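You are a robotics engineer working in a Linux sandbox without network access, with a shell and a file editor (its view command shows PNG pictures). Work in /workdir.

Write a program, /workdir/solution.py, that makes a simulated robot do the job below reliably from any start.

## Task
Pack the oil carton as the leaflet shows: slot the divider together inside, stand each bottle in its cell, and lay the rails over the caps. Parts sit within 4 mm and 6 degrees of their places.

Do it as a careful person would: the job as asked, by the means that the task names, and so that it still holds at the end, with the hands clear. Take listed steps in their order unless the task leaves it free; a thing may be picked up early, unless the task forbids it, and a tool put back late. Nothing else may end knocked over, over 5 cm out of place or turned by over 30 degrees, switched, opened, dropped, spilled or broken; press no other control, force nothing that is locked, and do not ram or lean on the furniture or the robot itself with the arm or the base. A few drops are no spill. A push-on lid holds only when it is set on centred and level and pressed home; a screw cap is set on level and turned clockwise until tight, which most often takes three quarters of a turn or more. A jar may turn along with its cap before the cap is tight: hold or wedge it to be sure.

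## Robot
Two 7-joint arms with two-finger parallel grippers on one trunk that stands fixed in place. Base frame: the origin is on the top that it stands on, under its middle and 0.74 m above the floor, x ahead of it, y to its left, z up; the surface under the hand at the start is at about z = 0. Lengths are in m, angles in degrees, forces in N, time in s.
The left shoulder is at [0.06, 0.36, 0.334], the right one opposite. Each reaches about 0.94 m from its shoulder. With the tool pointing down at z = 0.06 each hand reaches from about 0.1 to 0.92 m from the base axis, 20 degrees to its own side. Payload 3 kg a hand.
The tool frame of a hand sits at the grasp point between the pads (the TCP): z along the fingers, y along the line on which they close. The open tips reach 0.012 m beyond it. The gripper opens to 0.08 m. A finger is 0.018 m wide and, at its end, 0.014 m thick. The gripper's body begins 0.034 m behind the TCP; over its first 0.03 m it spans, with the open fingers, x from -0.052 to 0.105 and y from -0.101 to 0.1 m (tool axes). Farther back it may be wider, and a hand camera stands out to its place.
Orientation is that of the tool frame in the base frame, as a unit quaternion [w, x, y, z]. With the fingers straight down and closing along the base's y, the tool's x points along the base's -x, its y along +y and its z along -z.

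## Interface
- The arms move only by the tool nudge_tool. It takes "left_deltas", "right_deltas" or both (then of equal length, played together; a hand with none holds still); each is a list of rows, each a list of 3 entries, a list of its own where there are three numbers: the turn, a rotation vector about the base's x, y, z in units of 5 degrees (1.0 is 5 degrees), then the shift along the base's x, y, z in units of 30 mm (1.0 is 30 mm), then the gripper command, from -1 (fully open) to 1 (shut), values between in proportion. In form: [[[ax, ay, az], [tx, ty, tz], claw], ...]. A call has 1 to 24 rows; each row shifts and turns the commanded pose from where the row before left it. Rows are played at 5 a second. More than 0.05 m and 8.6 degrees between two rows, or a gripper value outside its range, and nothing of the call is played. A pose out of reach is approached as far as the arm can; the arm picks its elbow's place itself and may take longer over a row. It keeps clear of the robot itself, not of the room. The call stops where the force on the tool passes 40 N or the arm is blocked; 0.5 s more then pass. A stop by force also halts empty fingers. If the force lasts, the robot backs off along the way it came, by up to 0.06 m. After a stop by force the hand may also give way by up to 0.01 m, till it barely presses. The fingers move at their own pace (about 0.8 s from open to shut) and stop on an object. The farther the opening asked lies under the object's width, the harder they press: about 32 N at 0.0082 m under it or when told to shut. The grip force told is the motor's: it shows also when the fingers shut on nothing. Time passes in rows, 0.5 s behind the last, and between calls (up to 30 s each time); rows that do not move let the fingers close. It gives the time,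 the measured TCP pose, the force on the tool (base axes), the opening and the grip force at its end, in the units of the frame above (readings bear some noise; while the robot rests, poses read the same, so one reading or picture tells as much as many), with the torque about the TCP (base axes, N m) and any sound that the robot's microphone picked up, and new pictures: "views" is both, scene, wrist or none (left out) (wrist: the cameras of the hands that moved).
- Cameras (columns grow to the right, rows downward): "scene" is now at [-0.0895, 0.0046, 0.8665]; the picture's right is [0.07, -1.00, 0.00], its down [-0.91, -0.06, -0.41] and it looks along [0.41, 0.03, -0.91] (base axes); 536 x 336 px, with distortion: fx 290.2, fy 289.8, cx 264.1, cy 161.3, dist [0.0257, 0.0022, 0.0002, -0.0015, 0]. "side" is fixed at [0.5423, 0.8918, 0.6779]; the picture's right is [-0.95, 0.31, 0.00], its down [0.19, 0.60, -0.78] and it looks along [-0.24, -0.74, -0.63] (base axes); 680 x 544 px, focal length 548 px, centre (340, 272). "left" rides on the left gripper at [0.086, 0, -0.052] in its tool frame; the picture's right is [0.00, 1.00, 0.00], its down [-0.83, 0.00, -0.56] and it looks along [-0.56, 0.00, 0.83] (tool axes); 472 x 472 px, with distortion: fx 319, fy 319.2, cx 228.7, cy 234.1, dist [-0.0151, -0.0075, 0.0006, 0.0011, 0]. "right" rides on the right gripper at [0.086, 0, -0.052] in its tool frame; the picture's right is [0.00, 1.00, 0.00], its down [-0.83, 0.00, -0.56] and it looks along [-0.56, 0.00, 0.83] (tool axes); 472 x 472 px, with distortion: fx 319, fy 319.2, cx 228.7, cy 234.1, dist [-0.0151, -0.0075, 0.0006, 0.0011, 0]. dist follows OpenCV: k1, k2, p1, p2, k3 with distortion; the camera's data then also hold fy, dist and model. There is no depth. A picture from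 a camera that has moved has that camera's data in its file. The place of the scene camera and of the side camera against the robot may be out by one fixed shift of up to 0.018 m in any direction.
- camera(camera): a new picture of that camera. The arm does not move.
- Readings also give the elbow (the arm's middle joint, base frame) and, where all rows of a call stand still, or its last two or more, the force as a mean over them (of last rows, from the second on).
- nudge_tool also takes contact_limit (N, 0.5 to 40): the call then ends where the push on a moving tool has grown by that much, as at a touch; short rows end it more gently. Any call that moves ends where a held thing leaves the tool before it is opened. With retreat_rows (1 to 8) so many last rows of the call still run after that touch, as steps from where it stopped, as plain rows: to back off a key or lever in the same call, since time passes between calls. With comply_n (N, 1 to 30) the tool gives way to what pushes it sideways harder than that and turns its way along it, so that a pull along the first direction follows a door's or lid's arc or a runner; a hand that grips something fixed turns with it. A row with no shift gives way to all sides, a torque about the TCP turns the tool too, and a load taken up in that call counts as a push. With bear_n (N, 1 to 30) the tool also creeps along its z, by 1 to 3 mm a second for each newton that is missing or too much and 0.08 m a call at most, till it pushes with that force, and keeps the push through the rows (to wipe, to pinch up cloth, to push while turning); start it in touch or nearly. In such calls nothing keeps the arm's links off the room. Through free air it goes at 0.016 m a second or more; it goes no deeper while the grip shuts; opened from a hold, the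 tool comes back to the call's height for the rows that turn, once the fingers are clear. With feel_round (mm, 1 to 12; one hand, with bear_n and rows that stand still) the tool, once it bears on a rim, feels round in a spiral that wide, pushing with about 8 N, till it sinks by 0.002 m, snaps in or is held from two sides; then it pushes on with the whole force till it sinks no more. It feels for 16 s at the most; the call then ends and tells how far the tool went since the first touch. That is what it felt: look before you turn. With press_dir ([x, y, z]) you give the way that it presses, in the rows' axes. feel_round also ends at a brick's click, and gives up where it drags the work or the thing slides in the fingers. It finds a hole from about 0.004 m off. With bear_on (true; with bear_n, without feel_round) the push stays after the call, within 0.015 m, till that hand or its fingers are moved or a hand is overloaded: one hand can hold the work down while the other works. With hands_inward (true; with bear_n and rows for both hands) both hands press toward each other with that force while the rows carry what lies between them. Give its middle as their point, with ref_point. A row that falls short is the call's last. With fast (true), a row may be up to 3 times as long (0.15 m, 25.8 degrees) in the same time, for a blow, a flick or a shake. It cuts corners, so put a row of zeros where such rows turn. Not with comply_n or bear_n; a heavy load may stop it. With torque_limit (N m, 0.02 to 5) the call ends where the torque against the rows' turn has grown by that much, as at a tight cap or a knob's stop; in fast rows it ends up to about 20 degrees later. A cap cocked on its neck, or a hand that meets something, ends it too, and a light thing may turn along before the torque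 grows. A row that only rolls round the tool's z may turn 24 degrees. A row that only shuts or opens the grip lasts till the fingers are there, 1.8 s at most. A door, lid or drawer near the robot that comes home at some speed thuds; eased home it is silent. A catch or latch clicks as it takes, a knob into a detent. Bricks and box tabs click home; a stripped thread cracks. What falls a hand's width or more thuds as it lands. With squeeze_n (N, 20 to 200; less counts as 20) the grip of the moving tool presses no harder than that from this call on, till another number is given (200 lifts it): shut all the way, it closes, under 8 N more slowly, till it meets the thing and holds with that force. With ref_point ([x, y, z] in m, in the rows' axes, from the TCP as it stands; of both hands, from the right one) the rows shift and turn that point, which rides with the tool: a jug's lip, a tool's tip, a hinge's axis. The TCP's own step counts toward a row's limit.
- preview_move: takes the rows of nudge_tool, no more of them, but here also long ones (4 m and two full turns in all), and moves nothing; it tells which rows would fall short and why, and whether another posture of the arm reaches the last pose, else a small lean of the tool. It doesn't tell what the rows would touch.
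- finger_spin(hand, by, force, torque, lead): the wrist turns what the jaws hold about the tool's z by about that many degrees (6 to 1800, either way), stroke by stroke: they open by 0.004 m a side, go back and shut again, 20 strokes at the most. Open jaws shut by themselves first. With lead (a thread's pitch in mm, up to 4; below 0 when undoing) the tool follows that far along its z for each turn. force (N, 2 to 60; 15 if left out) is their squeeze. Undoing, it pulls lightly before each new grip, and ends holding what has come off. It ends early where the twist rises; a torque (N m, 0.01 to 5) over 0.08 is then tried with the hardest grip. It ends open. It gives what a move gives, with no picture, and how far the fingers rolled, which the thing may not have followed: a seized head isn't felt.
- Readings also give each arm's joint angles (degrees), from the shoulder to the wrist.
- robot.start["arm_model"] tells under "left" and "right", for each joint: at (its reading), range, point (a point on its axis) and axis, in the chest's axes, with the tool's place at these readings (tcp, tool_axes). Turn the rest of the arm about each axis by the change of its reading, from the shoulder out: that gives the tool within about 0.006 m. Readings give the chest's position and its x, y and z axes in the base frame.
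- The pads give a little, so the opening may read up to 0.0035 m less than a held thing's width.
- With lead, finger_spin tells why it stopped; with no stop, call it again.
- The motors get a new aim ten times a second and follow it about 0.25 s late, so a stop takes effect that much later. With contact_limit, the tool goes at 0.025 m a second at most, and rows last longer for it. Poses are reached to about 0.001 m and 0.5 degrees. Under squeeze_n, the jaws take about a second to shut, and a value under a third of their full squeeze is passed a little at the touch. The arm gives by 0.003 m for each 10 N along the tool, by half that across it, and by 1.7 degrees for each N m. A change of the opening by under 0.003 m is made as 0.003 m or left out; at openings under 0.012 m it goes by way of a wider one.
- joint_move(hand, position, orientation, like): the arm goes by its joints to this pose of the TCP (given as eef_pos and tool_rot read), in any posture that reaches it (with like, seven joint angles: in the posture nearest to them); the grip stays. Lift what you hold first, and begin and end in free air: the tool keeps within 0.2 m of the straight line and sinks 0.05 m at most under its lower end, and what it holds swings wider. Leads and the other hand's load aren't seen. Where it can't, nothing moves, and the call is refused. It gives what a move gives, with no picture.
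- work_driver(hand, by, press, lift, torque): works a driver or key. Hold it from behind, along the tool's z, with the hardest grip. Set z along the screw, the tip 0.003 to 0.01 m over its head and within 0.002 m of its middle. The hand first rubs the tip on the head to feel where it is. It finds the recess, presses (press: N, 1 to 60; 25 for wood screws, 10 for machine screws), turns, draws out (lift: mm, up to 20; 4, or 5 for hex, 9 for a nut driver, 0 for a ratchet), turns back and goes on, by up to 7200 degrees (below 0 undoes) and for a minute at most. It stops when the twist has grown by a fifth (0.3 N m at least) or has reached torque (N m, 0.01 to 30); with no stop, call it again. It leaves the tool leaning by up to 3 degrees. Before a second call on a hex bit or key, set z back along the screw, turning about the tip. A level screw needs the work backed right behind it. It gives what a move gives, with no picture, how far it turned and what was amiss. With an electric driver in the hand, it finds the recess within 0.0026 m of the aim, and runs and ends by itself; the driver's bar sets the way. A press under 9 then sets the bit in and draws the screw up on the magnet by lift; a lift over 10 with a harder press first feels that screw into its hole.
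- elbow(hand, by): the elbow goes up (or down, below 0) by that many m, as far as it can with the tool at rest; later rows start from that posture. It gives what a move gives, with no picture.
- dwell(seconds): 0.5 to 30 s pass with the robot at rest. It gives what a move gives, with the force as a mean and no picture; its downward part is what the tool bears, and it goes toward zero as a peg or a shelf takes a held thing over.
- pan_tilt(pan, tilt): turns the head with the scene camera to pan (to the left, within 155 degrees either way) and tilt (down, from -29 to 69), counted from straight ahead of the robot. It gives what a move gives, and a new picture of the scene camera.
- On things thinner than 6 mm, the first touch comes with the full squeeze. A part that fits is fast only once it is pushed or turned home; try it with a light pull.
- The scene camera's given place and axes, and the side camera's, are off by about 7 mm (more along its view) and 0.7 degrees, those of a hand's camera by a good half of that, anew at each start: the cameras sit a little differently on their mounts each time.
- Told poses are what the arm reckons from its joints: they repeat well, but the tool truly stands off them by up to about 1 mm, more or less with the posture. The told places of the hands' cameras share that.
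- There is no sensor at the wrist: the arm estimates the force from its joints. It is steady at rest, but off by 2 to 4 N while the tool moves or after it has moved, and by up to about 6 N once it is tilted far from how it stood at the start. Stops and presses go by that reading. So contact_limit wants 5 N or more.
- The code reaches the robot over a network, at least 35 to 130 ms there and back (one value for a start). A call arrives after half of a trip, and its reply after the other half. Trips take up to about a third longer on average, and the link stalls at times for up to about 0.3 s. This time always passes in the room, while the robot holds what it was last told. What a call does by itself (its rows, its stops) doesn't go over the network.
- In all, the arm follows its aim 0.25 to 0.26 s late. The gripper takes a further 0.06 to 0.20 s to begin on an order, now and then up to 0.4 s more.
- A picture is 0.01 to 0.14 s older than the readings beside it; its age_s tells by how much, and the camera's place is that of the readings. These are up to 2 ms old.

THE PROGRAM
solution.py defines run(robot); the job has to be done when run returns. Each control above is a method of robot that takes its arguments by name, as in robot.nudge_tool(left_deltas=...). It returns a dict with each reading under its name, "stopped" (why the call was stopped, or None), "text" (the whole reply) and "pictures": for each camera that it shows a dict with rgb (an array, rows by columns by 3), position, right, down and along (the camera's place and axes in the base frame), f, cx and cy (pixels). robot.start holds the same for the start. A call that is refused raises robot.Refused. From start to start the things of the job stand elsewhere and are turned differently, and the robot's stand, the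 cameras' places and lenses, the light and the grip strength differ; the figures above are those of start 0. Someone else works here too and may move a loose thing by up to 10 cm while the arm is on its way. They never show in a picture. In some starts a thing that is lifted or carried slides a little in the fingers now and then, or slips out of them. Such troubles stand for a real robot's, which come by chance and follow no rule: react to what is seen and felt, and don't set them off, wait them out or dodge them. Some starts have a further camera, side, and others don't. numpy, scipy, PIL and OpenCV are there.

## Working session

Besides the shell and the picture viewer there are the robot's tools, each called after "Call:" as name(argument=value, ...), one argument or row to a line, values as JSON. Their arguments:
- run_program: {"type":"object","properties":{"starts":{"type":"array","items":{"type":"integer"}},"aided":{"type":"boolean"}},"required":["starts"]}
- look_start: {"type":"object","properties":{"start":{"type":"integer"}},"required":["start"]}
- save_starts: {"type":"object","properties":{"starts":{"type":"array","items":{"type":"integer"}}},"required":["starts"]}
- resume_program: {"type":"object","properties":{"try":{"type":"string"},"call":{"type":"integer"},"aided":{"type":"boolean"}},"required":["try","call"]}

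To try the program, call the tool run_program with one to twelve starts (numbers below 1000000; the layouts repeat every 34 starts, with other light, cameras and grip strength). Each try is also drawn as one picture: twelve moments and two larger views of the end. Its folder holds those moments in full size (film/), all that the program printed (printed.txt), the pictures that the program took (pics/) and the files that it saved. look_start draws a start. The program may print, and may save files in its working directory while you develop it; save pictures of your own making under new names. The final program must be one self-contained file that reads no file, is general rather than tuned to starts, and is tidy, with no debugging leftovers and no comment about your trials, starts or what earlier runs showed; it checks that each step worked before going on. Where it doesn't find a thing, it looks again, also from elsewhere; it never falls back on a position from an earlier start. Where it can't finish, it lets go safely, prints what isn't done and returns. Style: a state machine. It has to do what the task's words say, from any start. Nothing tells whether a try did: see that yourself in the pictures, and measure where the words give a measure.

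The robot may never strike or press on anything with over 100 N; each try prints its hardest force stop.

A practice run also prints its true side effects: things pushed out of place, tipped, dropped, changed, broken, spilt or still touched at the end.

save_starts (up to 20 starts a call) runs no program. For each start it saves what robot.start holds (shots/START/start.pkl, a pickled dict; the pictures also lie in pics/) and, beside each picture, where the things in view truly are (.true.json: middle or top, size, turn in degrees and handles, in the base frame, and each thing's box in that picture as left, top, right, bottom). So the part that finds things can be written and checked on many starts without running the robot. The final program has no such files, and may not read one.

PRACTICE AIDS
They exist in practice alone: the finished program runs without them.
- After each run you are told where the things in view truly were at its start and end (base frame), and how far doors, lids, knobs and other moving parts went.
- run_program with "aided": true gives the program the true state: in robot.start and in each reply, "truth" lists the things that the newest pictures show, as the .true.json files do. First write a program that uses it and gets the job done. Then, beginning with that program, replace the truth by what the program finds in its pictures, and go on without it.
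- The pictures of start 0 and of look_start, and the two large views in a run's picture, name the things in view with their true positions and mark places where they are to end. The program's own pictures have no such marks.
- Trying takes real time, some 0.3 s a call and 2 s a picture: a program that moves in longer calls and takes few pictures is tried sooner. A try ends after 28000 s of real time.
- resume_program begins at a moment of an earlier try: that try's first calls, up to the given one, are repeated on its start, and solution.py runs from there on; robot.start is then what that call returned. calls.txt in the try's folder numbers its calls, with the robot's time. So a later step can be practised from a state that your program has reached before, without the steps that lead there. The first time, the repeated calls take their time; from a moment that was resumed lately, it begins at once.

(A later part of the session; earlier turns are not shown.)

```bash
cd /workdir && sed -n 1,300p src/h_job.py
```

```text
# ---------------------------------------------------------------- the job

class State(Enum):
    WAKE = auto()
    SURVEY = auto()
    CALIBRATE = auto()
    LOCATE = auto()
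    SEARCH = auto()
    RUMMAGE = auto()
    CHOOSE = auto()
    APPROACH = auto()
    GRASP = auto()
    DRAG = auto()
    HAND_OVER = auto()
    CARRY = auto()
    INSERT = auto()
    PUT_BACK = auto()
    SET_DOWN = auto()
    VERIFY = auto()
    INSPECT = auto()
    LOST = auto()
    FINISH = auto()
    STOP = auto()


SURVEY_POINTS = ((0.33, 0.55), (0.42, 0.27), (0.25, 0.02))
SURVEY_YAWS = (0, 0, 30, -30, 60, -60, 15, -15)
MOST_TRIES = 12
MOST_ATTEMPTS = 6
TOUCH = 10
LIGHT_TOUCH = 5


class Job:
    def __init__(self, robot):
        self.arms = [Arm(robot, name) for name in HANDS]
        self.scene = Scene()
        self.crew = Crew(self.arms, self.scene)
        self.planner = Planner(self.arms, self.scene)
        self.move = self.whereabouts = None
        self.overview = []
        self.calibrated = self.overlooked = self.inspected = self.searched = False
        self.surveys = 0

    def run(self):
        state = State.WAKE
        while state is not State.STOP:
            if any(arm.lost_load() for arm in self.arms):
                state = State.LOST
            say('--', state.name)  #D
            state = getattr(self, state.name.lower())()

    def is_carrying(self):
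        return any(arm.load is not None for arm in self.arms)

    # -------- states that find things

    def wake(self):
        for arm in self.arms:
            x, y, z = arm.tool[:3, 3]
            arm.slide(pose((min(x, max(x - 0.06, 0.5)), y, max(z, 0.4)), arm.tool[:3, :3]), step=0.04, opening=FULL_OPENING)
        return State.SURVEY

    def survey(self):
        """Takes pictures of the whole table, from other sides each time that it has not led to a packed part."""
        if self.surveys == len(SURVEY_YAWS):
            return State.PUT_BACK if self.is_carrying() else State.FINISH
        yaws = SURVEY_YAWS[self.surveys] + np.array((0, -15, 15, -30, 30) if self.surveys else (0,))
        self.surveys += 1
        self.overview, self.searched = [], False
        for arm in self.arms[::-1]:
            views = [self.crew.look_at(arm, (x, arm.side * y, 0), 0.55, yaws) for x, y in SURVEY_POINTS[::-arm.side]]
            views = [view for view in views if view is not None]
            if views and not self.calibrated:
                middle = min(views, key=lambda view: abs(view.camera[1, 3]))
                arm.eye.white = np.median(middle.raw[100:320].reshape(-1, 3), axis=0)
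                calibrate_on_pads(arm.eye, views)
            self.overview += views
        if not self.overview:
            return State.SURVEY
        scene, carton = self.scene, find_carton(self.overview, Plan(*TABLE, 0.005), self.scene.carton)
        if scene.leaflet is None:
            leaflet = find_leaflet(self.overview)
            say('leaflet', leaflet.x * MM, round(leaflet.support, 2))  #D
            if leaflet.support < 0.85 - 0.05 * self.surveys:
                return State.SURVEY
            scene.leaflet, scene.wall = leaflet.x, find_wall(self.overview, leaflet.x)
        if carton is None:
            return State.SURVEY
        scene.move_carton(carton)
        return State.LOCATE if self.calibrated else State.CALIBRATE

    def calibrate(self):
        scene = self.scene
        for arm in self.arms[::-1]:
            views = [self.crew.look_at(arm, (*scene.carton[:2], 0.03), 0.3, -arm.side * np.arange(first, first + 61, 20))
                     for first in (110, -20)]
            views = [view for view in views if view is not None]
            views += [view for view in self.overview if view.eye is arm.eye and view.sees(scene.carton_hull()).all()]
            fit = calibrate_on_carton(arm.eye, views, scene.carton) if views else None
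            if fit: say('calib', arm.name, len(views), fit.x[:3] * 1000, fit.x[3:6], fit.x[6:9] * MM, round(fit.support, 2))  #D
            if fit is None or fit.support < 0.6:
                return State.SURVEY
            scene.carton = fit.x[6:9]
        self.calibrated = True
        return State.LOCATE

    def locate(self):
        """Finds the loose parts in the survey's pictures."""
        scene, views = self.scene, self.overview
        known = [scene.carton_hull()] + scene.packed_hulls()
        fallen = find_fallen(views, Plan(*TABLE, 0.004))
        bottles = fallen + find_bottles(views, Plan(*TABLE, 0.002), fallen=fallen)
        parts = [Part(colour, frame) for colour, frame in bottles if not scene.in_carton(frame)]
        parts += [Part("rail", frame) for frame in find_rails(views, Plan(*TABLE, 0.003), known) if not scene.in_rack(frame)]
        for part, old in itertools.product(parts, scene.loose):
            if part.kind == old.kind and np.linalg.norm(part.frame[:3, 3] - old.frame[:3, 3]) < 0.02:
                part.failures, part.set_aside = old.failures, old.set_aside
        scene.loose = parts + [part for part in scene.loose if part.slot is not None]
        known += [part_hull(part.kind, part.frame) for part in parts]
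        strip_is_astray = sum(not slot.filled for slot in scene.slots if slot.kind in STRIP_LENGTH) > len(scene.racked)
        if scene.racked and not self.is_carrying() and not self.locate_rack(known) and not strip_is_astray:
            return State.SURVEY
        scene.loose += [Part(RACK_ORDER[i], rack_frame(scene.rack, i), i) for i in scene.racked]
        say('survey', scene.carton * MM, scene.rack * MM, scene.leaflet, scene.wall, ''.join(sorted(p.kind[0] for p in scene.loose)))  #D
        keep('scene', scene)  #D
        return State.CARRY if self.is_carrying() else State.CHOOSE

    def locate_rack(self, known):
        scene = self.scene
        untouched = len(scene.racked) == len(RACK_ORDER)
        spot = find_rack(self.overview, Plan(*TABLE, 0.005), known) if untouched else scene.rack
        for distance, reach, turn_reach in ((0.27, 0.04, 14), (0.36, 0.12, 35)) if spot is not None else ():
            view = self.crew.look_with(self.arms, (*spot[:2], 0.05), distance, range(0, 360, 15))
            if view is not None:
                found, score = fit_rack(view.without(known), spot, scene.racked, reach, turn_reach)
                say('rack', found * MM, score)  #D
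                if score > 0.5:
                    scene.rack = found
                    return True
        return False

    def search(self):
        """Looks into the carton for a part that is missing from the table; for a strip, every other time from all round."""
        scene, slot = self.scene, self.scene.next_slot()
        view = self.overlook(self.arms)
        if view is None:
            return State.SURVEY
        self.searched = True
        if slot.kind in STRIP_LENGTH and self.surveys % 2 == 0:
            return State.RUMMAGE
        if slot.kind not in COLOURS:
            for other in scene.empty(slot.kind):
                part = Part(slot.kind, scene.frame_of(other), slot=other)
                if scene.misses(slot.kind) and not self.check(view, part):
                    part.slot = slot
            return State.RUMMAGE if slot.kind in STRIP_LENGTH and scene.misses(slot.kind) else State.CHOOSE
        for colour, frame in find_bottles([view], Plan.around(scene.carton, 0.13, 0.002), CARTON_FLOOR):
            cell = scene.cell_at(frame)
            say('search', colour, None if cell is None else (cell.kind, cell.filled))  #D
            if colour != slot.kind or cell is None or cell.filled:
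                continue
            if cell.kind == colour:
                self.check(view, Part(colour, scene.frame_of(cell), slot=cell))
            else:
                scene.loose.append(Part(colour, frame, slot=slot))
        return State.CHOOSE

    def rummage(self):
        """Looks from all round for a strip that has fallen: where it was last known, or else where the survey hints at it."""
        scene, kind = self.scene, self.scene.next_slot().kind
        if self.whereabouts is None:
            frame, _ = find_stray(scene.edge_maps(self.overview), kind, scene.carton, 1.0)
            self.whereabouts = scene.carton if frame is None else Part(kind, frame).middle()
        target, self.whereabouts = (*self.whereabouts[:2], 0.05), None
        views = [self.crew.look_with(self.arms, target, 0.4, range(0, 360, 30))]
        views += [self.crew.look_with(self.arms, target, 0.36, yaw + np.array((0, -20, 20, -35, 35)), (5, 15))
                  for yaw in (0, 90, 180, 270)]
        views = [view for view in views if view is not None]
        frame, score = find_stray(scene.edge_maps(views), kind, target, 0.25) if len(views) > 2 else (None, 0)
        keep('target', target); keep('scene', scene); keep('stray', frame)  #D
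        say('stray', len(views), round(score, 2), None if frame is None else (Part(kind, frame).middle() * 1000, frame[:3, 2]))  #D
        if score < 0.16:
            return State.SURVEY
        scene.loose.append(Part(kind, frame, astray=True))
        return State.CHOOSE

    def confirm_carton(self, arm, view):
        """Trims the carton's spot by a close view; tells whether that view leaves no doubt of it."""
        scene, view = self.scene, view.without(arm.load_hulls())
        rim = view.without(scene.packed_hulls())
        near = fit_carton([rim], scene.carton, (3, 2, 2), (0.0007, 0.0007, 0.4))
        far = fit_carton([rim], scene.carton, (16, 10, 5, 3, 2))
        if self.overlooked:
            agrees = near.support > 0.5
        else:
            agrees = near.support > max(0.6, far.support - 0.04) and near.weakest_support > 0.33
        say('carton', agrees, (near.x - scene.carton) * MM, round(near.support, 2), round(near.weakest_support, 2), (far.x - scene.carton) * MM, round(far.support, 2))  #D
        if agrees:
            scene.carton = near.x
        elif self.move.part.kind == "rail":
            agrees = any(shows_in_place(view, part) for part in scene.top_layer())
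        return agrees

    def overlook(self, arms):
        """Finds the carton anew from straight above it; gives that view, or None."""
        scene = self.scene
        view = self.crew.look_with(arms, (*scene.carton[:2], CARTON[2]), 0.26, scene.carton[2] + np.arange(0, 360, 30))
        if view is None:
            return None
        known, rough = scene.carton, find_carton([view], Plan.around(scene.carton, 0.3, 0.005))
        for start in [known] if rough is None else [known, rough]:
            scene.move_carton(start)
            fit = fit_carton([view.without(scene.packed_hulls())], scene.carton, (6, 3, 2, 2))
            say('overlook', (fit.x - known) * MM, round(fit.support, 2), round(fit.weakest_support, 2))  #D
            if fit.support > 0.55 and fit.weakest_support > 0.3:
                scene.carton = fit.x
            elif not any(shows_in_place(view, part) for part in scene.top_layer()):
                continue
            self.overlooked = True
            return view
        scene.carton = known
        return None

    # -------- states that fetch one part

    def choose(self):
        scene, slot = self.scene, self.scene.next_slot()
        if not self.inspected and (slot is None or slot.kind == "rail" and not scene.packed(("rail",))):
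            return State.INSPECT
        if slot is None or slot.tries == MOST_TRIES:
            return State.FINISH
        if scene.misses(slot.kind) and not self.searched:
            return State.SEARCH
        parts = ([part for part in scene.loose if part.slot is slot]
                 or [part for part in scene.loose if part.kind == slot.kind and part.slot is None])
        self.move = self.planner.plan(slot, parts) if parts else None
        if self.move is None:
            say('NO PLAN', slot.kind, len(parts))  #D
            if parts and parts[0].slot is slot and is_seated(slot.kind, parts[0].frame, scene.frame_of(slot), 0.0055):
                print(f"A part ({slot.kind}) sits a little off its place and can't be taken again.")
                scene.settle(parts[0])
                return State.CHOOSE
            return State.SURVEY
        m = self.move; say('plan', m.part.kind, m.arm.name, round(m.cost, 1), m.how.grip.name, 'hold', m.pick.hold, m.part.frame[:2, 3] * 1000, m.pick.joints.round(), 'slot' if m.slot else m.goal[:2, 3])  #D
        slot.tries, self.overlooked = slot.tries + 1, False
        return State.APPROACH

    def approach(self):
        """Goes over the part and down to it, measuring it on the way."""
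        arm, part, pick = self.move.arm, self.move.part, self.move.pick
        grip = inverse(part.frame) @ pick.frame @ self.move.hold
        part.failures += 1
        if not (self.crew.go(arm, pick.joints) and arm.can_slide(part.frame @ grip)):
            return State.CHOOSE
        hover, self.whereabouts = arm.tool, part.middle()
        for close in (False, True):
            arrived = not close or arm.slide(backed_off(part.frame @ grip), opening=max(pick.opening, LOOKING_OPENING))
            frame = self.find_again(arm.look(), part, close) if arrived else None
            if frame is None:
                arm.slide(hover, opening=FULL_OPENING)
                if part.slot is not None:
                    self.scene.take(part)
                return State.SURVEY
            pick.frame, part.frame = frame @ inverse(part.frame) @ pick.frame, frame
            if not close and part.slot is not None and is_seated(part.kind, frame, self.scene.frame_of(part.slot)):
                self.scene.settle(part)
                return State.CHOOSE
        return State.DRAG if self.move.how.grip is Grip.PRESS else State.GRASP

    def find_again(self, view, part, close):
        """The part's frame in a view from over it, or None. One view can only confirm where a stray strip lies."""
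        if not part.astray:
            return sight(view, part, close)
        say('plate', plate_scores(self.scene.edge_maps([view]), part.kind, part.frame[None], SOFT), refine_plate(self.scene.edge_maps([view]), part.kind, part.frame)[1])  #D
        return part.frame if close or refine_plate(self.scene.edge_maps([view]), part.kind, part.frame)[1] > 0.05 else None

    @staticmethod
    def reach_in(move):
        """Takes the fingers the last stretch to the hold, and on till they touch if they are to; tells whether they are there."""
        arm, goal = move.arm, move.pick.frame @ move.hold
        arm.slide(backed_off(goal, 0.025), opening=move.pick.opening)
        if not move.how.sink:
            return arm.slide(goal, step=0.008, contact_limit=TOUCH)
        arm.slide(backed_off(goal, -move.how.sink), step=0.004, contact_limit=LIGHT_TOUCH)
        say('sunk', (goal - arm.tool)[:3, 3] @ way_up(goal) * 1000)  #D
        return (goal - arm.tool)[:3, 3] @ way_up(goal) > -0.004

    def take_hold(self, move):
        """Grips the move's part and makes it the arm's load; tells whether that worked. If not, the hand backs off."""
        arm, part, how, pick = move.arm, move.part, move.how, move.pick
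        if self.reach_in(move):
            arm.grip(how.clasp, squeeze_n=how.squeeze)
        else:
            arm.barred.append(pick.joints)
        say('grip', (inverse(pick.frame @ move.hold) @ arm.tool)[:3, 3] * 1000, arm.opening)  #D
        if not how.width[0] < arm.opening < how.width[1]:
            arm.grip(pick.opening)
```

```bash
cd /workdir && sed -n 300,530p src/h_job.py
```

```text
            arm.grip(pick.opening)
            self.lift(move)
            arm.grip(FULL_OPENING)
            return False
        view, in_hand = arm.look(), inverse(move.hold)
        in_hand[[0, 2], 3] = (inverse(view.tool) @ pick.frame)[[0, 2], 3]
        arm.load = Load(part, how, in_hand, view, in_hand)
        return True

    @staticmethod
    def lift(move):
        goal = move.pick.frame @ move.hold
        return move.arm.slide(backed_off(goal), shifted(goal, move.pick.lift))

    def grasp(self):
        move, arm, part = self.move, self.move.arm, self.move.part
        if not self.take_hold(move):
            return State.SURVEY
        self.scene.take(part)
        if self.lift(move) and part.kind == "rail":
            arm.load.measure(arm.look())
        return State.HAND_OVER if move.slot is not None and move.how.grip is Grip.ACROSS else State.CARRY

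    def drag(self):
        """Slides a lying part along the table under the closed fingertips; then it is looked for anew."""
        move, arm = self.move, self.move.arm
        shift = (move.goal - move.part.frame)[:3, 3] * (1, 1, 0)
        if self.reach_in(move):
            arm.slide(shifted(arm.tool, shift), step=0.008, bear_n=LIGHT_TOUCH, press_dir=(-UP).tolist())
            self.whereabouts = move.part.middle() + shift
        arm.rise_to(arm.tool[2, 3] + move.pick.lift[2])
        arm.grip(FULL_OPENING)
        return State.SURVEY

    def hand_over(self):
        """The other hand takes a strip that is held across its width by its top edge."""
        move, giver, load = self.move, self.move.arm, self.move.arm.load
        move.attempts += 1
        meeting = self.planner.meeting(move, inverse(load.in_hand)) if move.attempts <= MOST_ATTEMPTS else None
        if meeting is None:
            return State.PUT_BACK
        posture, onward = meeting
        say('meeting', round(onward.cost, 1), posture.round(), onward.pick.joints.round(), onward.pick.hold)  #D
        taker, pick = onward.arm, onward.pick
        if not (self.crew.go(giver, posture) and self.crew.travel(taker, pick.joints) and taker.can_slide(pick.frame @ onward.hold)
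                and taker.slide(backed_off(pick.frame @ onward.hold), opening=LOOKING_OPENING)):
            return State.HAND_OVER
        frame, score = fit_strip(taker.look(), load.part.kind, pick.frame, (0.002, 0.007, 0.002, 0, 5))
        change = inverse(pick.frame) @ frame; say('offered', round(score, 2), change[:3, 3] * 1000, turn_vector(change[:3, :3]))  #D
        if score > 0.35:
            pick.frame = frame
        if not self.take_hold(onward):
            return State.HAND_OVER
        giver.load, onward.attempts, self.move = None, 0, onward
        giver.grip(load.how.release)
        giver.slide(withdrawn(giver.tool, pick.frame))
        giver.grip(FULL_OPENING)
        return State.CARRY

    def carry(self):
        """Takes the held part over its goal, by choice with the camera over the carton."""
        move, arm, how = self.move, self.move.arm, self.move.how
        if move.slot is not None:
            move.goal = self.scene.frame_of(move.slot)
        hold = inverse(arm.load.in_hand)
        inward = (*self.scene.carton[:2], 0) - move.goal[:3, 3] if move.slot is not None else np.zeros(3)
        for swings in SWINGS:
            places = options(self.planner.space(arm), how, move.goal, [hold], how.release, how.drops, swings)
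            places.sort(key=lambda place: place.cost + travel(arm.joints, place.joints) - 12 * inward @ place.frame[:3, 0])
            for place in places[:12:1 + len(places) // 8]:
                if self.crew.go(arm, place.joints) and arm.can_slide(shifted(place.frame, place.drop * UP) @ hold):
                    move.place = place
                    return State.SET_DOWN if move.slot is None else State.INSERT
                if arm.lost_load():
                    return State.LOST
        return State.PUT_BACK

    # -------- states that leave one part

    def insert(self):
        move, arm, load, kind = self.move, self.move.arm, self.move.arm.load, self.move.part.kind
        move.attempts += 1
        if move.attempts > MOST_ATTEMPTS:
            return State.PUT_BACK
        view = arm.look()
        still = self.load_kept_still(view)
        if load.hangs_askew() and move.slot.tries < MOST_TRIES / 2:
            return State.PUT_BACK
        if not still:
            return State.CARRY
        if not self.confirm_carton(arm, view):
            return State.CARRY if self.overlook([arm]) else State.SURVEY
        seat = self.scene.frame_of(move.slot) @ inverse(move.goal) @ move.place.frame
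        hold, hover, self.overlooked = inverse(load.in_hand), arm.tool[2, 3], False
        above, *steps = [seat @ frame @ hold for frame in entry(kind, move.attempts)]
        if (arm.slide(above) and (not steps or arm.slide(*steps, step=0.004, contact_limit=TOUCH))
                and not arm.lost_load()):
            self.lower(arm, shifted(seat, move.place.drop * UP))
        if arm.lost_load():
            return State.LOST
        if kind not in COLOURS:
            load.measure(arm.look())
        error = inverse(seat) @ arm.tool @ load.in_hand
        say('at seat', error[:3, 3] * 1000, turn_vector(error[:3, :3]))  #D
        if apply(error, part_points(kind))[:, 2].max() > part_size(kind)[2] + move.how.engaged:
            arm.rise_to(hover)
            return State.INSERT
        move.part.frame, move.part.slot = seat, move.slot
        self.release(arm, hover)
        return State.VERIFY

    def load_kept_still(self, view):
        """Measures the held part; tells whether the arm's planned posture still suits it."""
        load = self.move.arm.load
        planned = load.in_hand
        load.measure(view, keen=self.move.attempts in (2, 4))
        return np.abs(load.in_hand - planned).max() < 0.06

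    @staticmethod
    def lower(arm, frame):
        """Lowers the held part to the frame; after a touch it tries once more, a little more firmly."""
        for limit in (TOUCH, 1.5 * TOUCH):
            if arm.slide(frame @ inverse(arm.load.in_hand), step=0.01, contact_limit=limit) or arm.lost_load():
                break
            if (arm.tool @ arm.load.in_hand)[2, 3] - frame[2, 3] > arm.load.how.engaged:
                break

    @staticmethod
    def release(arm, hover):
        how, arm.load = arm.load.how, None
        arm.grip(how.release)
        arm.slide(backed_off(arm.tool))
        arm.rise_to(hover, FULL_OPENING)

    def put_back(self):
        """Gives up this grip: the part goes to a free place, or back to where it came from."""
        move, part = self.move, self.move.part
        frames = [] if part.kind in STRIP_LENGTH else [frame for frame, _ in self.planner.spare_goals(part)]
        frames += [part.frame] if part.slot is None else []
        frames = [frame for frame in frames if not any(np.allclose(frame, goal) for goal in move.tried)]
        if not frames:
            return State.FINISH
        move.slot, move.goal = None, frames[0]
        move.tried.append(frames[0])
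        return State.CARRY

    def set_down(self):
        move, arm, part = self.move, self.move.arm, self.move.part
        hover = arm.tool[2, 3]
        if not self.load_kept_still(arm.look()):
            return State.CARRY
        arm.slide(shifted(move.place.frame, 0.1 * UP) @ inverse(arm.load.in_hand))
        self.lower(arm, shifted(move.place.frame, move.place.drop * UP))
        if arm.lost_load():
            return State.LOST
        if (arm.tool @ arm.load.in_hand)[2, 3] - move.goal[2, 3] > 0.012:
            arm.rise_to(hover)
            return State.PUT_BACK
        self.release(arm, hover)
        part.frame, part.slot, part.failures, part.set_aside = move.place.frame, None, 0, True
        if part.astray:
            self.whereabouts = part.middle()
            return State.SURVEY
        self.scene.leave(part)
        return State.CHOOSE

    # -------- states that check the work

    def check(self, view, part):
        """Marks the part's slot as filled if the view shows it seated; a badly seated part counts as loose."""
        seat = part.frame
        part.frame = sight(view, part)
        part.slot.filled = part.frame is not None and is_seated(part.kind, part.frame, seat)
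        if part.frame is not None and not part.slot.filled:
            say('BADLY SEATED')  #D
            self.scene.loose.append(part)
        return part.slot.filled

    def verify(self):
        arm, part = self.move.arm, self.move.part
        view, in_carton = arm.look(), inverse(spot_pose(self.scene.carton)) @ part.frame
        if not self.confirm_carton(arm, view):
            self.overlook([arm])
        part.frame = spot_pose(self.scene.carton) @ in_carton
        if self.check(view, part):
            self.surveys, self.inspected = 0, False
            arm.barred.clear()
        return State.CHOOSE if part.frame is not None else State.SURVEY

    def inspect(self):
        """Checks the top layer as a whole: the bottles before the rails go on, and the rails at the end."""
        scene = self.scene
        view = self.overlook(self.arms)
        if view is None:
            return State.SURVEY
        for part in scene.top_layer():
            if view.sees(part_hull(part.kind, part.frame)).mean() > 0.6:
                self.check(view, part)
        self.inspected = True
        return State.CHOOSE

    def lost(self):
        """The part has left the fingers: the hand goes up, and the part is looked for."""
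        arm = self.move.arm
        say('LOST', arm.load.part.kind, arm.tool[:3, 3] * 1000, arm.opening)  #D
        arm.look()  #D
        arm.load, self.whereabouts = None, arm.tool[:3, 3]
        arm.rise_to(0.22)
        arm.grip(FULL_OPENING)
        arm.look()  #D
        return State.SURVEY

    def finish(self):
        for arm in self.arms:
            if arm.load is not None:
                height = apply(arm.tool, arm.load.points())[:, 2].min()
                arm.slide(shifted(arm.tool, -height * UP), step=0.01, contact_limit=TOUCH)
                self.release(arm, 0.25)
        for arm in sorted(self.arms, key=lambda arm: arm.tool[2, 3]):
            self.crew.park(arm)
        missing = [slot.kind for slot in self.scene.slots if not slot.filled]
        print("Not packed: " + ", ".join(missing) if missing else "The carton is packed.")
        return State.STOP


def run(robot):
    return dev_run(robot)  #D
    Job(robot).run()
```

```bash
cd /workdir && export OMP_NUM_THREADS=1 && cat dev.py ed.py && cat p.py | head -30 && time python t39.py
```

```text
import glob, sys, pickle, numpy as np, cv2
from util import st,tr,bright,save
np.set_printoptions(precision=2,suppress=True,linewidth=200)
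exec(compile(''.join(open(f).read() for f in sorted(glob.glob('/workdir/src/*.py'))),'built','exec'))
open('/workdir/built','w').write(''.join(open(f).read() for f in sorted(glob.glob('/workdir/src/*.py'))))
def say(*a): pass
def keep(*a): pass
S=(35,37,38,40,43,45,46,58,62,63,66,67)
def qR(q): return Rotation.from_quat([q[1],q[2],q[3],q[0]]).as_matrix()
try: EY=pickle.load(open('/workdir/eyes.pkl','rb'))
except Exception: EY={}
def load(run,cal=True):
    L=pickle.load(open(run+'/log.pkl','rb')); eyes={h:Eye() for h in HANDS}; V={h:{} for h in HANDS}
    for h in HANDS:
        if cal and (run,h) in EY: eyes[h].error,eyes[h].white=EY[run,h]
    for n,h,r,l in L:
        V[h][n]=View(r['pictures'][h],eyes[h],pose(l[h+'_eef_pos'],qR(l[h+'_tool_rot'])),l[h+'_opening'])
        if n=='s1': eyes[h].white=np.median(r['pictures'][h]['rgb'][60:300].reshape(-1,3),0)
    return V,eyes
def truth(s,name): return [np.r_[t['centre'][:2],t.get('yaw',0)] for t in tr(s%34) if name in t['name']]
def draw(view,pts,im=None,k=2,col=(255,0,0)):
    if im is None: im=cv2.resize(bright(view.raw),None,fx=k,fy=k,interpolation=cv2.INTER_CUBIC)
    for p in view.project(np.array(pts)): cv2.circle(im,tuple(np.int32(np.round((p+.5)*k-.5))),1,col,-1)
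    return im
MM=np.array([1000,1000,1])
from PIL import Image
def run_of(n,s=None):
    return sorted(glob.glob('/workdir/runs/%03d_start%s'%(n,'*' if s is None else s)))[0]
def load2(n,s=None):
    run=run_of(n,s); D=pickle.load(open(run+'/dev.pkl','rb')); eyes={h:Eye(*D['eyes'][h]) for h in HANDS}
    files=sorted((f for f in glob.glob(run+'/pics/*.png') if '/000_' not in f and f.endswith(('left.png','right.png'))),key=lambda f:int(f.split('/')[-1].split('_')[0]))
    files=files[len(files)-len(D['views']):]
    class Lazy:
        def __len__(_): return len(D['views'])
        def __getitem__(_,i):
            m=D['views'][i]; pic=dict(m['pic']); pic['rgb']=np.array(Image.open(files[i]).convert('RGB'))
            v=View(pic,eyes[m['hand']],m['tool'],m['opening']); v.m=m; return v
    return Lazy(),D
def tile(ims,n=3):
    ims=list(ims); h=max(i.shape[0] for i in ims); w=max(i.shape[1] for i in ims)
    ims=[np.pad(i,((0,h-i.shape[0]),(0,w-i.shape[1]),(0,0))) for i in ims]
    while len(ims)%n: ims.append(np.zeros_like(ims[0]))
    return np.vstack([np.hstack(ims[i:i+n]) for i in range(0,len(ims),n)])
def tlist(m,name=''):
    t=m['truth']; t=t['things'] if isinstance(t,dict) else t
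    return [x for x in t or [] if name in x['name']]
def rim(spot,n=40,inset=0,z=None):
    c=np.array([(1,1),(-1,1),(-1,-1),(1,-1)])*(CARTON[:2]/2-inset); z=CARTON[2] if z is None else z
    return apply(spot_pose(spot),segments([((*a,z),(*b,z)) for a,b in zip(c,np.roll(c,-1,0))],0.012)[0])
import os
def path(f): return next(p for p in ('/workdir/src/'+f,'/workdir/'+f) if os.path.exists(p))
def rep(f,a,b,n=1):
    f=path(f); s=open(f).read()
    assert s.count(a)>=1 and (n==0 or s.count(a)==n),(f,s.count(a),a[:60])
    open(f,'w').write(s.replace(a,b))
def between(f,a,b,new):
    f=path(f); s=open(f).read(); i=s.index(a); j=s.index(b,i+1) if b else len(s)
    open(f,'w').write(s[:i]+new+s[j:])
from ed import *
rep('e_plan.py','''FIXED_BLOCKS = [
    Block(pose((0.3, 0, -0.05)), (1.4, 2.4, 0.1), margin=-0.004),
    Block(pose((0.3, -0.96, 0.5)), (1.4, 0.2, 1.2)),
    Block(pose((-0.42, 0, 0.5)), (0.2, 2.4, 1.2)),
''','''# The table, the side wall, the room's back, the shelves, the head's mast and the arms' feet.
FIXED_BLOCKS = [
    Block(pose((0.3, 0, -0.05)), (1.4, 2.4, 0.1), margin=-0.004),
    Block(pose((0.3, -0.96, 0.5)), (1.4, 0.2, 1.2)),
    Block(pose((-0.42, 0, 0.5)), (0.2, 2.4, 1.2)),
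    Block(pose((-0.33, -0.72, 0.5)), (0.4, 0.5, 1.2)),
''')
(-9, '027_start55', array([ 46., -40.,  11., 157.,   9.,  68.,  16.]))
(-4, '014_start142', array([ 21., -40.,  35., 170.,  32.,  60.,  10.]))
(4, '026_start49', array([ 38., -37.,  10., 158.,   5.,  64., -13.]))
(5, '013_start131', array([ 19., -38.,   1., 152.,  23.,  80.,  11.]))
(5, '022_start267', array([ 19., -38.,   1., 152.,  23.,  80.,  10.]))
[ 0.29 -0.06  0.22] [ 0.14 -0.51 -0.85] room [0.03] [-164.  -99. -164.    6. -164.  -33. -209.] [164.  99. 164. 174. 164. 179. 119.]
51
[[-49.  29.  99. 151. -72.  13.  37.]
 [-39.  20.  85. 145. -19.   6. -17.]
 [-39.  53. 105. 157. -94.  41.  63.]
 [-73.  71. 103. 167. -87.  44.  26.]
 [ 48.   7.  21. 138.  16.   3. -22.]
 [-49.  29.  99. 151. -72.  13.  37.]]
[np.float64(22.0), np.float64(22.0), np.float64(22.0), np.float64(7.2), np.float64(22.0), np.float64(22.0), np.float64(22.0), np.float64(22.0), np.float64(22.0), np.float64(22.0), np.float64(22.0), np.float64(22.0), np.float64(22.0), np.float64(22.0), np.float64(22.0), np.float64(22.0), np.float64(22.0), np.float64(22.0), np.float64(-28.5), np.float64(-52.1), np.float64(-23.7), np.float64(-25.2), np.float64(-34.3), np.float64(-22.8), np.float64(-47.2), np.float64(-18.3), np.float64(-19.0), np.float64(-28.9), np.float64(-9.9), np.float64(-33.4), np.float64(-6.3), np.float64(-5.3), np.float64(-15.8), np.float64(-93.4), np.float64(-58.8), np.float64(-143.1), np.float64(-125.1), np.float64(-72.3), np.float64(-93.0), np.float64(-93.4), np.float64(-58.8), np.float64(-143.1), np.float64(-125.1), np.float64(-72.3), np.float64(-93.0), np.float64(-93.4), np.float64(-58.8), np.float64(-143.1), np.float64(-125.1), np.float64(-72.3), np.float64(-93.0)]
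[ 0.29 -0.06  0.36] [ 0.14 -0.51 -0.85] room [0.03] [-164.  -99. -164.    6. -164.  -33. -209.] [164.  99. 164. 174. 164. 179. 119.]
51
[[-52.  58. 119. 145. -64.  50.  29.]
 [-56.  43. 110. 134. -46.  38.   6.]
 [-39.  66. 126. 151. -72.  62.  49.]
 [-69.  81. 128. 158. -63.  64.  21.]
 [-34.  31. 105. 128. -46.  34.  24.]
 [-52.  58. 119. 145. -64.  50.  29.]]
[np.float64(22.0), np.float64(22.0), np.float64(22.0), np.float64(22.0), np.float64(22.0), np.float64(22.0), np.float64(22.0), np.float64(22.0), np.float64(22.0), np.float64(22.0), np.float64(22.0), np.float64(22.0), np.float64(22.0), np.float64(22.0), np.float64(22.0), np.float64(22.0), np.float64(22.0), np.float64(22.0), np.float64(-48.3), np.float64(-60.3), np.float64(-51.7), np.float64(-41.3), np.float64(-48.3), np.float64(-121.5), np.float64(-137.4), np.float64(-124.3), np.float64(-112.9), np.float64(-121.5), np.float64(-164.9), np.float64(-184.0), np.float64(-168.1), np.float64(-154.8), np.float64(-164.9), np.float64(-175.7), np.float64(-162.0), np.float64(-181.6), np.float64(-162.1), np.float64(-183.1), np.float64(-174.6), np.float64(-175.7), np.float64(-162.0), np.float64(-181.6), np.float64(-162.1), np.float64(-183.1), np.float64(-174.6), np.float64(-175.7), np.float64(-162.0), np.float64(-181.6), np.float64(-162.1), np.float64(-183.1), np.float64(-174.6)]
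real	0m2.996s
user	0m2.684s
sys	0m0.181s
```

```bash
cd /workdir && cat src/b_view.py
```

```text
# ---------------------------------------------------------------- pictures

@dataclass
class Eye:
    """What has been learnt about one wrist camera."""
    error: np.ndarray = field(default_factory=lambda: np.zeros(6))
    white: np.ndarray = field(default_factory=lambda: np.full(3, 64.0))


class View:
    """A wrist camera's picture together with the pose of the tool that carried it."""

    def __init__(self, picture, eye, tool, opening):
        self.raw = picture["rgb"]
        self.focal = np.array([picture["f"], picture.get("fy", picture["f"])])
        self.centre = np.array([picture["cx"], picture["cy"]])
        self.distortion = picture.get("dist", (0, 0, 0, 0, 0))
        self.eye, self.tool, self.opening = eye, tool, opening

    @cached_property
    def free(self):
        """1 at the pixels that neither the fingers nor the picture's border take up."""
        mask = np.zeros(self.raw.shape[:2], np.float32)
        mask[2:-2, 2:-2] = 1
        for side in (-1, 1):
            for part in finger_hulls(self.opening, side):
                self.hide(apply(self.tool, part), mask)
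        return mask

    @property
    def camera(self):
        return self.tool @ camera_mount(self.eye.error)

    def project(self, points, camera=None):
        local = apply(inverse(self.camera if camera is None else camera), points)
        depth = np.maximum(local[..., 2], 1e-3)
        x, y = np.clip(local[..., 0] / depth, -1.6, 1.6), np.clip(local[..., 1] / depth, -1.6, 1.6)
        k1, k2, p1, p2 = self.distortion[:4]
        r = x * x + y * y
        scale = 1 + r * (k1 + r * k2)
        bent = np.stack([x * scale + 2 * p1 * x * y + p2 * (r + 2 * x * x),
                         y * scale + 2 * p2 * x * y + p1 * (r + 2 * y * y)], -1)
        return bent * self.focal + self.centre

    def hide(self, points, mask=None):
        """Marks the pixels behind a convex body as not to be used."""
        mask = self.free if mask is None else mask
        hull = cv2.convexHull(np.round(self.project(points)).astype(np.int32))
        cv2.fillConvexPoly(mask, hull, 0)
        cv2.polylines(mask, [hull], True, 0, 7)

    def without(self, hulls):
        """The same view with the convex bodies hidden."""
        view = copy.copy(self)
        view.free = self.free.copy()
        for hull in hulls:
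            view.hide(hull)
        return view

    def colours(self, blur=0.0):
        rgb = (self.raw / self.eye.white).astype(np.float32)
        return cv2.GaussianBlur(rgb, (0, 0), blur) if blur else rgb

    @cached_property
    def log_light(self):
        return np.log(self.colours(0.7).mean(-1) + 0.1)

    @cached_property
    def not_blue(self):
        """Falls from card to the table, and is flat within the card and on brighter things."""
        return -np.clip(self.colours()[..., 2], 0.35, 0.85)

    @cached_property
    def not_table(self):
        return self.tint("card") + np.minimum(self.not_blue, -0.45)

    @cached_property
    def whiteness(self):
        return self.colours().min(-1)

    def tint(self, name):
        return self.colours() @ np.float32(TINTS[name])

    def brown(self):
        """1 where the picture has the hue of brown card, however dark."""
        r, _, b = np.moveaxis(self.colours(1.0), -1, 0)
        return np.clip(((r - b) / (r + b + 0.05) - 0.08) / 0.12, 0, 1)

    def solid(self):
        """1 where the picture shows brown card or something much darker than the table."""
        return np.maximum(self.brown(), np.clip((0.75 - self.colours(1.0).mean(-1)) / 0.25, 0, 1))

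    def sees(self, points):
        return sample(self.free, self.project(points)) > 0.99


def sample(image, pixels):
    """Bilinear values of an image at pixel positions of any shape; 0 outside."""
    flat = np.float32(pixels).reshape(-1, 2)
    padded = np.zeros((len(flat) // 1024 + 1, 1024, 2), np.float32)
    padded.reshape(-1, 2)[:len(flat)] = flat
    values = cv2.remap(image, padded, None, cv2.INTER_LINEAR)
    return values.reshape((-1,) + image.shape[2:])[:len(flat)].reshape(pixels.shape[:-1] + image.shape[2:])


def finger_hulls(opening, side):
    """Corners, in the tool frame, of the pad and the shank of one finger."""
    def slices(rows):
        return np.array([(x, side * (opening / 2 + y), z)
                         for z, inner, outer, half in rows for y in (inner, outer) for x in (-half, half)])
    return (slices([(0.0105, -0.001, 0.010, 0.0095), (-0.007, -0.001, 0.010, 0.0095)]),
            slices([(-0.005, 0.004, 0.011, 0.0095), (-0.022, 0.011, 0.024, 0.012), (-0.034, 0.011, 0.025, 0.013)]))


class Plan:
    """A level grid on which pictures are laid out as seen from straight above."""

    def __init__(self, low, high, step):
        self.low, self.step = np.array(low[:2], float), step
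        self.x, self.y = np.meshgrid(np.arange(low[0], high[0], step), np.arange(low[1], high[1], step))

    @classmethod
    def around(cls, centre, reach, step):
        return cls(np.array(centre[:2]) - reach, np.array(centre[:2]) + reach, step)

    def lay(self, view, image, z):
        """The image's values where the grid, at height z, shows in the view; and where it does show."""
        pixels = view.project(np.stack([self.x, self.y, np.full_like(self.x, z)], -1))
        return sample(image, pixels), sample(view.free, pixels) > 0.99

    def kernel(self, reach, yaw=0.0):
        """Lengthwise and crosswise coordinates of a filter kernel turned by yaw."""
        n = int(reach / self.step) + 1
        x, y = np.meshgrid(np.arange(-n, n + 1) * self.step, np.arange(-n, n + 1) * self.step)
        c, s = np.cos(np.radians(yaw)), np.sin(np.radians(yaw))
        return c * x + s * y, c * y - s * x

    @staticmethod
    def mean(values, where):
        return cv2.filter2D(np.float32(values), -1, np.float32(where / where.sum()), borderType=cv2.BORDER_CONSTANT)

    def peaks(self, score, floor, apart, most):
        """Grid indices of the highest scores over floor that lie well apart."""
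        score, found = score.copy(), []
        while len(found) < most:
            at = np.unravel_index(score.argmax(), score.shape)
            if score[at] < floor:
                break
            found.append(at)
            score[np.hypot(self.x - self.x[at], self.y - self.y[at]) < apart] = -np.inf
        return found


# ---------------------------------------------------------------- fitting outlines to edges

@dataclass
class Outline:
    """Points on a model's edges, running anticlockwise as the camera sees them.

    pixels(x, points) projects them for the parameters x. The image is higher inside than outside.
    """
    view: View
    image: np.ndarray
    points: np.ndarray
    tangents: np.ndarray
    pixels: callable
    least_step: float = 0.04
    masked: bool = True
    noise: float = 1.0
    tolerance: float = 1.0


@dataclass
class Fit:
    """Fitted parameters and, for each outline point, its tangent, whether it shows and whether it lies on an edge."""
    x: np.ndarray
    tangents: np.ndarray
    seen: np.ndarray
    close: np.ndarray

    @property
    def support(self):
        return self.close.sum() / max(self.seen.sum(), 1)

    @property
    def weakest_support(self):
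        """The support of the edges along x or of those along y, whichever is less. Few points count for little."""
        along_x = np.abs(self.tangents[:, 0]) > 0.7
        return min(self.close[edges].sum() / (self.seen[edges].sum() + 4) for edges in (along_x, ~along_x))


def segments(corners, spacing, trim=0.0):
    """Points and tangents along the lines from corners[i][0] to corners[i][1]."""
    points, tangents = [], []
    for a, b in np.asarray(corners, float):
        length = np.linalg.norm(b - a)
        along = np.linspace(trim, length - trim, max(3, round(length / spacing)))[:, None]
        points.append(a + along * (b - a) / length)
        tangents.append(np.tile((b - a) / length, (len(along), 1)))
    return np.vstack(points), np.vstack(tangents)


def find_edges(outline, x, radius):
    """For each outline point, the steepest fall of the image within radius pixels along its normal."""
    pixels = outline.pixels(x, outline.points)
    along = unit(outline.pixels(x, outline.points + 1e-4 * outline.tangents) - pixels)
    normals = np.stack([-along[:, 1], along[:, 0]], -1)
    offsets = np.arange(-radius - 2.5, radius + 2.6, 0.5)
    line = pixels[:, None] + offsets[:, None] * normals[:, None]
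    profile = np.mean([sample(outline.image, line + k * along[:, None]) for k in (-2, -1, 0, 1, 2)], axis=0)
    slope = -2 * gaussian_filter1d(profile, 1.4, axis=1, order=1)[:, 4:-4]
    offsets = offsets[4:-4]
    best = (slope * (1 - 0.4 * (offsets / (radius + 0.5)) ** 2))[:, 1:-1].argmax(1) + 1
    before, peak, after = (slope[np.arange(len(best)), best + k] for k in (-1, 0, 1))
    bend = np.minimum(before - 2 * peak + after, -1e-9)
    edges = pixels + (offsets[best] + 0.5 * np.clip(0.5 * (before - after) / bend, -1, 1))[:, None] * normals
    shown = outline.view.free if outline.masked else np.ones_like(outline.image)
    ends = [edges + 2 * normals, edges - 2 * normals, pixels + 4 * normals, pixels - 4 * normals]
    seen = (sample(shown, np.array(ends)) > 0.99).all(0)
    return edges, normals, seen, seen & (peak > outline.least_step)


def fit_outlines(outlines_at, start, spread, radii):
    """Robust fit of the parameters, which are expected within about spread of start."""
    start, spread = np.array(start, float), np.array(spread, float)
    x = start.copy()
    for radius in radii:
        outlines = list(outlines_at(x))
        edges, normals, seen, found = map(np.concatenate, zip(*(find_edges(o, x, radius) for o in outlines)))
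        noise = np.concatenate([np.full(len(o.points), o.noise) for o in outlines])

        def misses(at):
            return ((np.vstack([o.pixels(at, o.points) for o in outlines]) - edges) * normals).sum(1)

        miss = misses(x)
        slopes = np.stack([misses(x + 1e-3 * step) - miss for step in np.diag(spread)], 1) / 1e-3
        move = np.zeros(len(x))
        for scale in np.geomspace(radius, max(0.4, radius / 5), 6):
            weights = found / (1 + ((miss + slopes @ move) / scale) ** 2) ** 2 / (noise * max(1, scale)) ** 2
            normal = slopes.T @ (weights[:, None] * slopes) + np.eye(len(x))
            move = -np.linalg.solve(normal, slopes.T @ (weights * miss) + (x - start) / spread)
        x = x + move * spread
    close = found & (np.abs(misses(x)) < np.concatenate([np.full(len(o.points), o.tolerance) for o in outlines]))
    return Fit(x, np.vstack([o.tangents for o in outlines]), seen, close)


def carton_outline(view, spot, pixels):
    """The carton's silhouette: its rim, or its foot where a wall shows from outside. Edge-on walls are left out."""
    eye = apply(inverse(spot_pose(spot)), view.camera[:3, 3])
    corners = np.array([(1, 1, 0), (-1, 1, 0), (-1, -1, 0), (1, -1, 0)]) * CARTON / 2
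    for ends in np.stack([corners, np.roll(corners, -1, 0)], 1):
        middle = ends.mean(0)
        outside = (eye - middle) @ unit(middle)
        if outside < 0.001:
            yield Outline(view, view.not_blue, *segments([ends + CARTON[2] * UP], 0.005, 0.004), pixels)
        elif outside > 0.012:
            yield Outline(view, view.not_table, *segments([ends], 0.005, 0.004), pixels, noise=2.5)


def fit_carton(views, spot, radii=(8, 4, 2, 2), spread=(0.02, 0.02, 8)):
    """Fits the carton's spot, allowing for a small error in the cameras' height."""
    def outlines(x):
        return [o for view in views for o in carton_outline(
            view, x[:3], lambda at, points, v=view: v.project(apply(spot_pose(at[:3], at[3]), points)))]
    fit = fit_outlines(outlines, (*spot, 0), (*spread, 0.0004), radii)
    return replace(fit, x=fit.x[:3])


def pad_outline(opening):
    """Visible edges of the two dark finger pads, in the tool frame."""
    y = opening / 2
    path = [(0.00888, y + 0.001, 0.0096), (0.00888, y + 0.00934, 0.0096), (0.00888, y + 0.00936, -0.00593),
            (0.00888, y + 0.00792, -0.00593), (-0.00768, y + 0.00792, -0.00593), (-0.00768, y, -0.00593)]
    lines = np.array([(path[i + 1], path[i]) for i in (0, 1, 3, 4)])
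    return segments(np.vstack([lines, lines[:, ::-1] * (1, -1, 1)]), 0.001, trim=0.0018)


def pad_sighting(view):
    return Outline(view, -view.colours()[..., 1], *pad_outline(view.opening), masked=False, noise=2.0,
                   pixels=lambda at, points: view.project(points, camera_mount(at[:6])))


def calibrate_on_pads(eye, views):
    """Finds the camera's place on its mount from where the open pads show."""
    shifts = np.array(list(itertools.product(np.arange(-0.016, 0.017, 0.001), repeat=3)))
    score = np.zeros(len(shifts))
    drawn = camera_mount(np.zeros(6))
    for view in views:
        points, tangents = (part[::3] for part in pad_outline(view.opening))
        along = unit(view.project(points + 1e-4 * tangents, drawn) - view.project(points, drawn))
        outward = 3.5 * np.stack([-along[:, 1], along[:, 0]], -1)
        pixels = view.project(points - shifts[:, None], drawn)
        light = np.log(view.colours(1.5)[..., 1] + 0.1)
        score += np.clip(sample(light, pixels + outward) - sample(light, pixels - outward), -0.3, 0.5).mean(1)
    start = np.r_[shifts[score.argmax()], 0, 0, 0]
    eye.error = fit_outlines(lambda x: [pad_sighting(v) for v in views], start, MOUNT_SPREAD, (6, 3, 2)).x


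def calibrate_on_carton(eye, views, spot):
    """Fits the camera's mount to its pads and to the carton as seen from several poses."""
    def carton(x, i):
        def pixels(at, points):
            camera = shifted(views[i].tool @ camera_mount(at[:6]), at[9 + 3 * i:12 + 3 * i])
            return views[i].project(apply(spot_pose(at[6:9]), points), camera)
        return carton_outline(views[i], x[6:9], pixels)

    start = np.r_[eye.error, fit_carton(views, spot, (12, 8, 5)).x, np.zeros(3 * len(views))]
    spread = MOUNT_SPREAD + (0.02, 0.02, 5) + (0.0003,) * 3 * len(views)
    fit = fit_outlines(lambda x: [o for i, v in enumerate(views) for o in [pad_sighting(v), *carton(x, i)]],
                       start, spread, (8, 5, 3, 2, 2))
    eye.error = fit.x[:6]
    return fit
```

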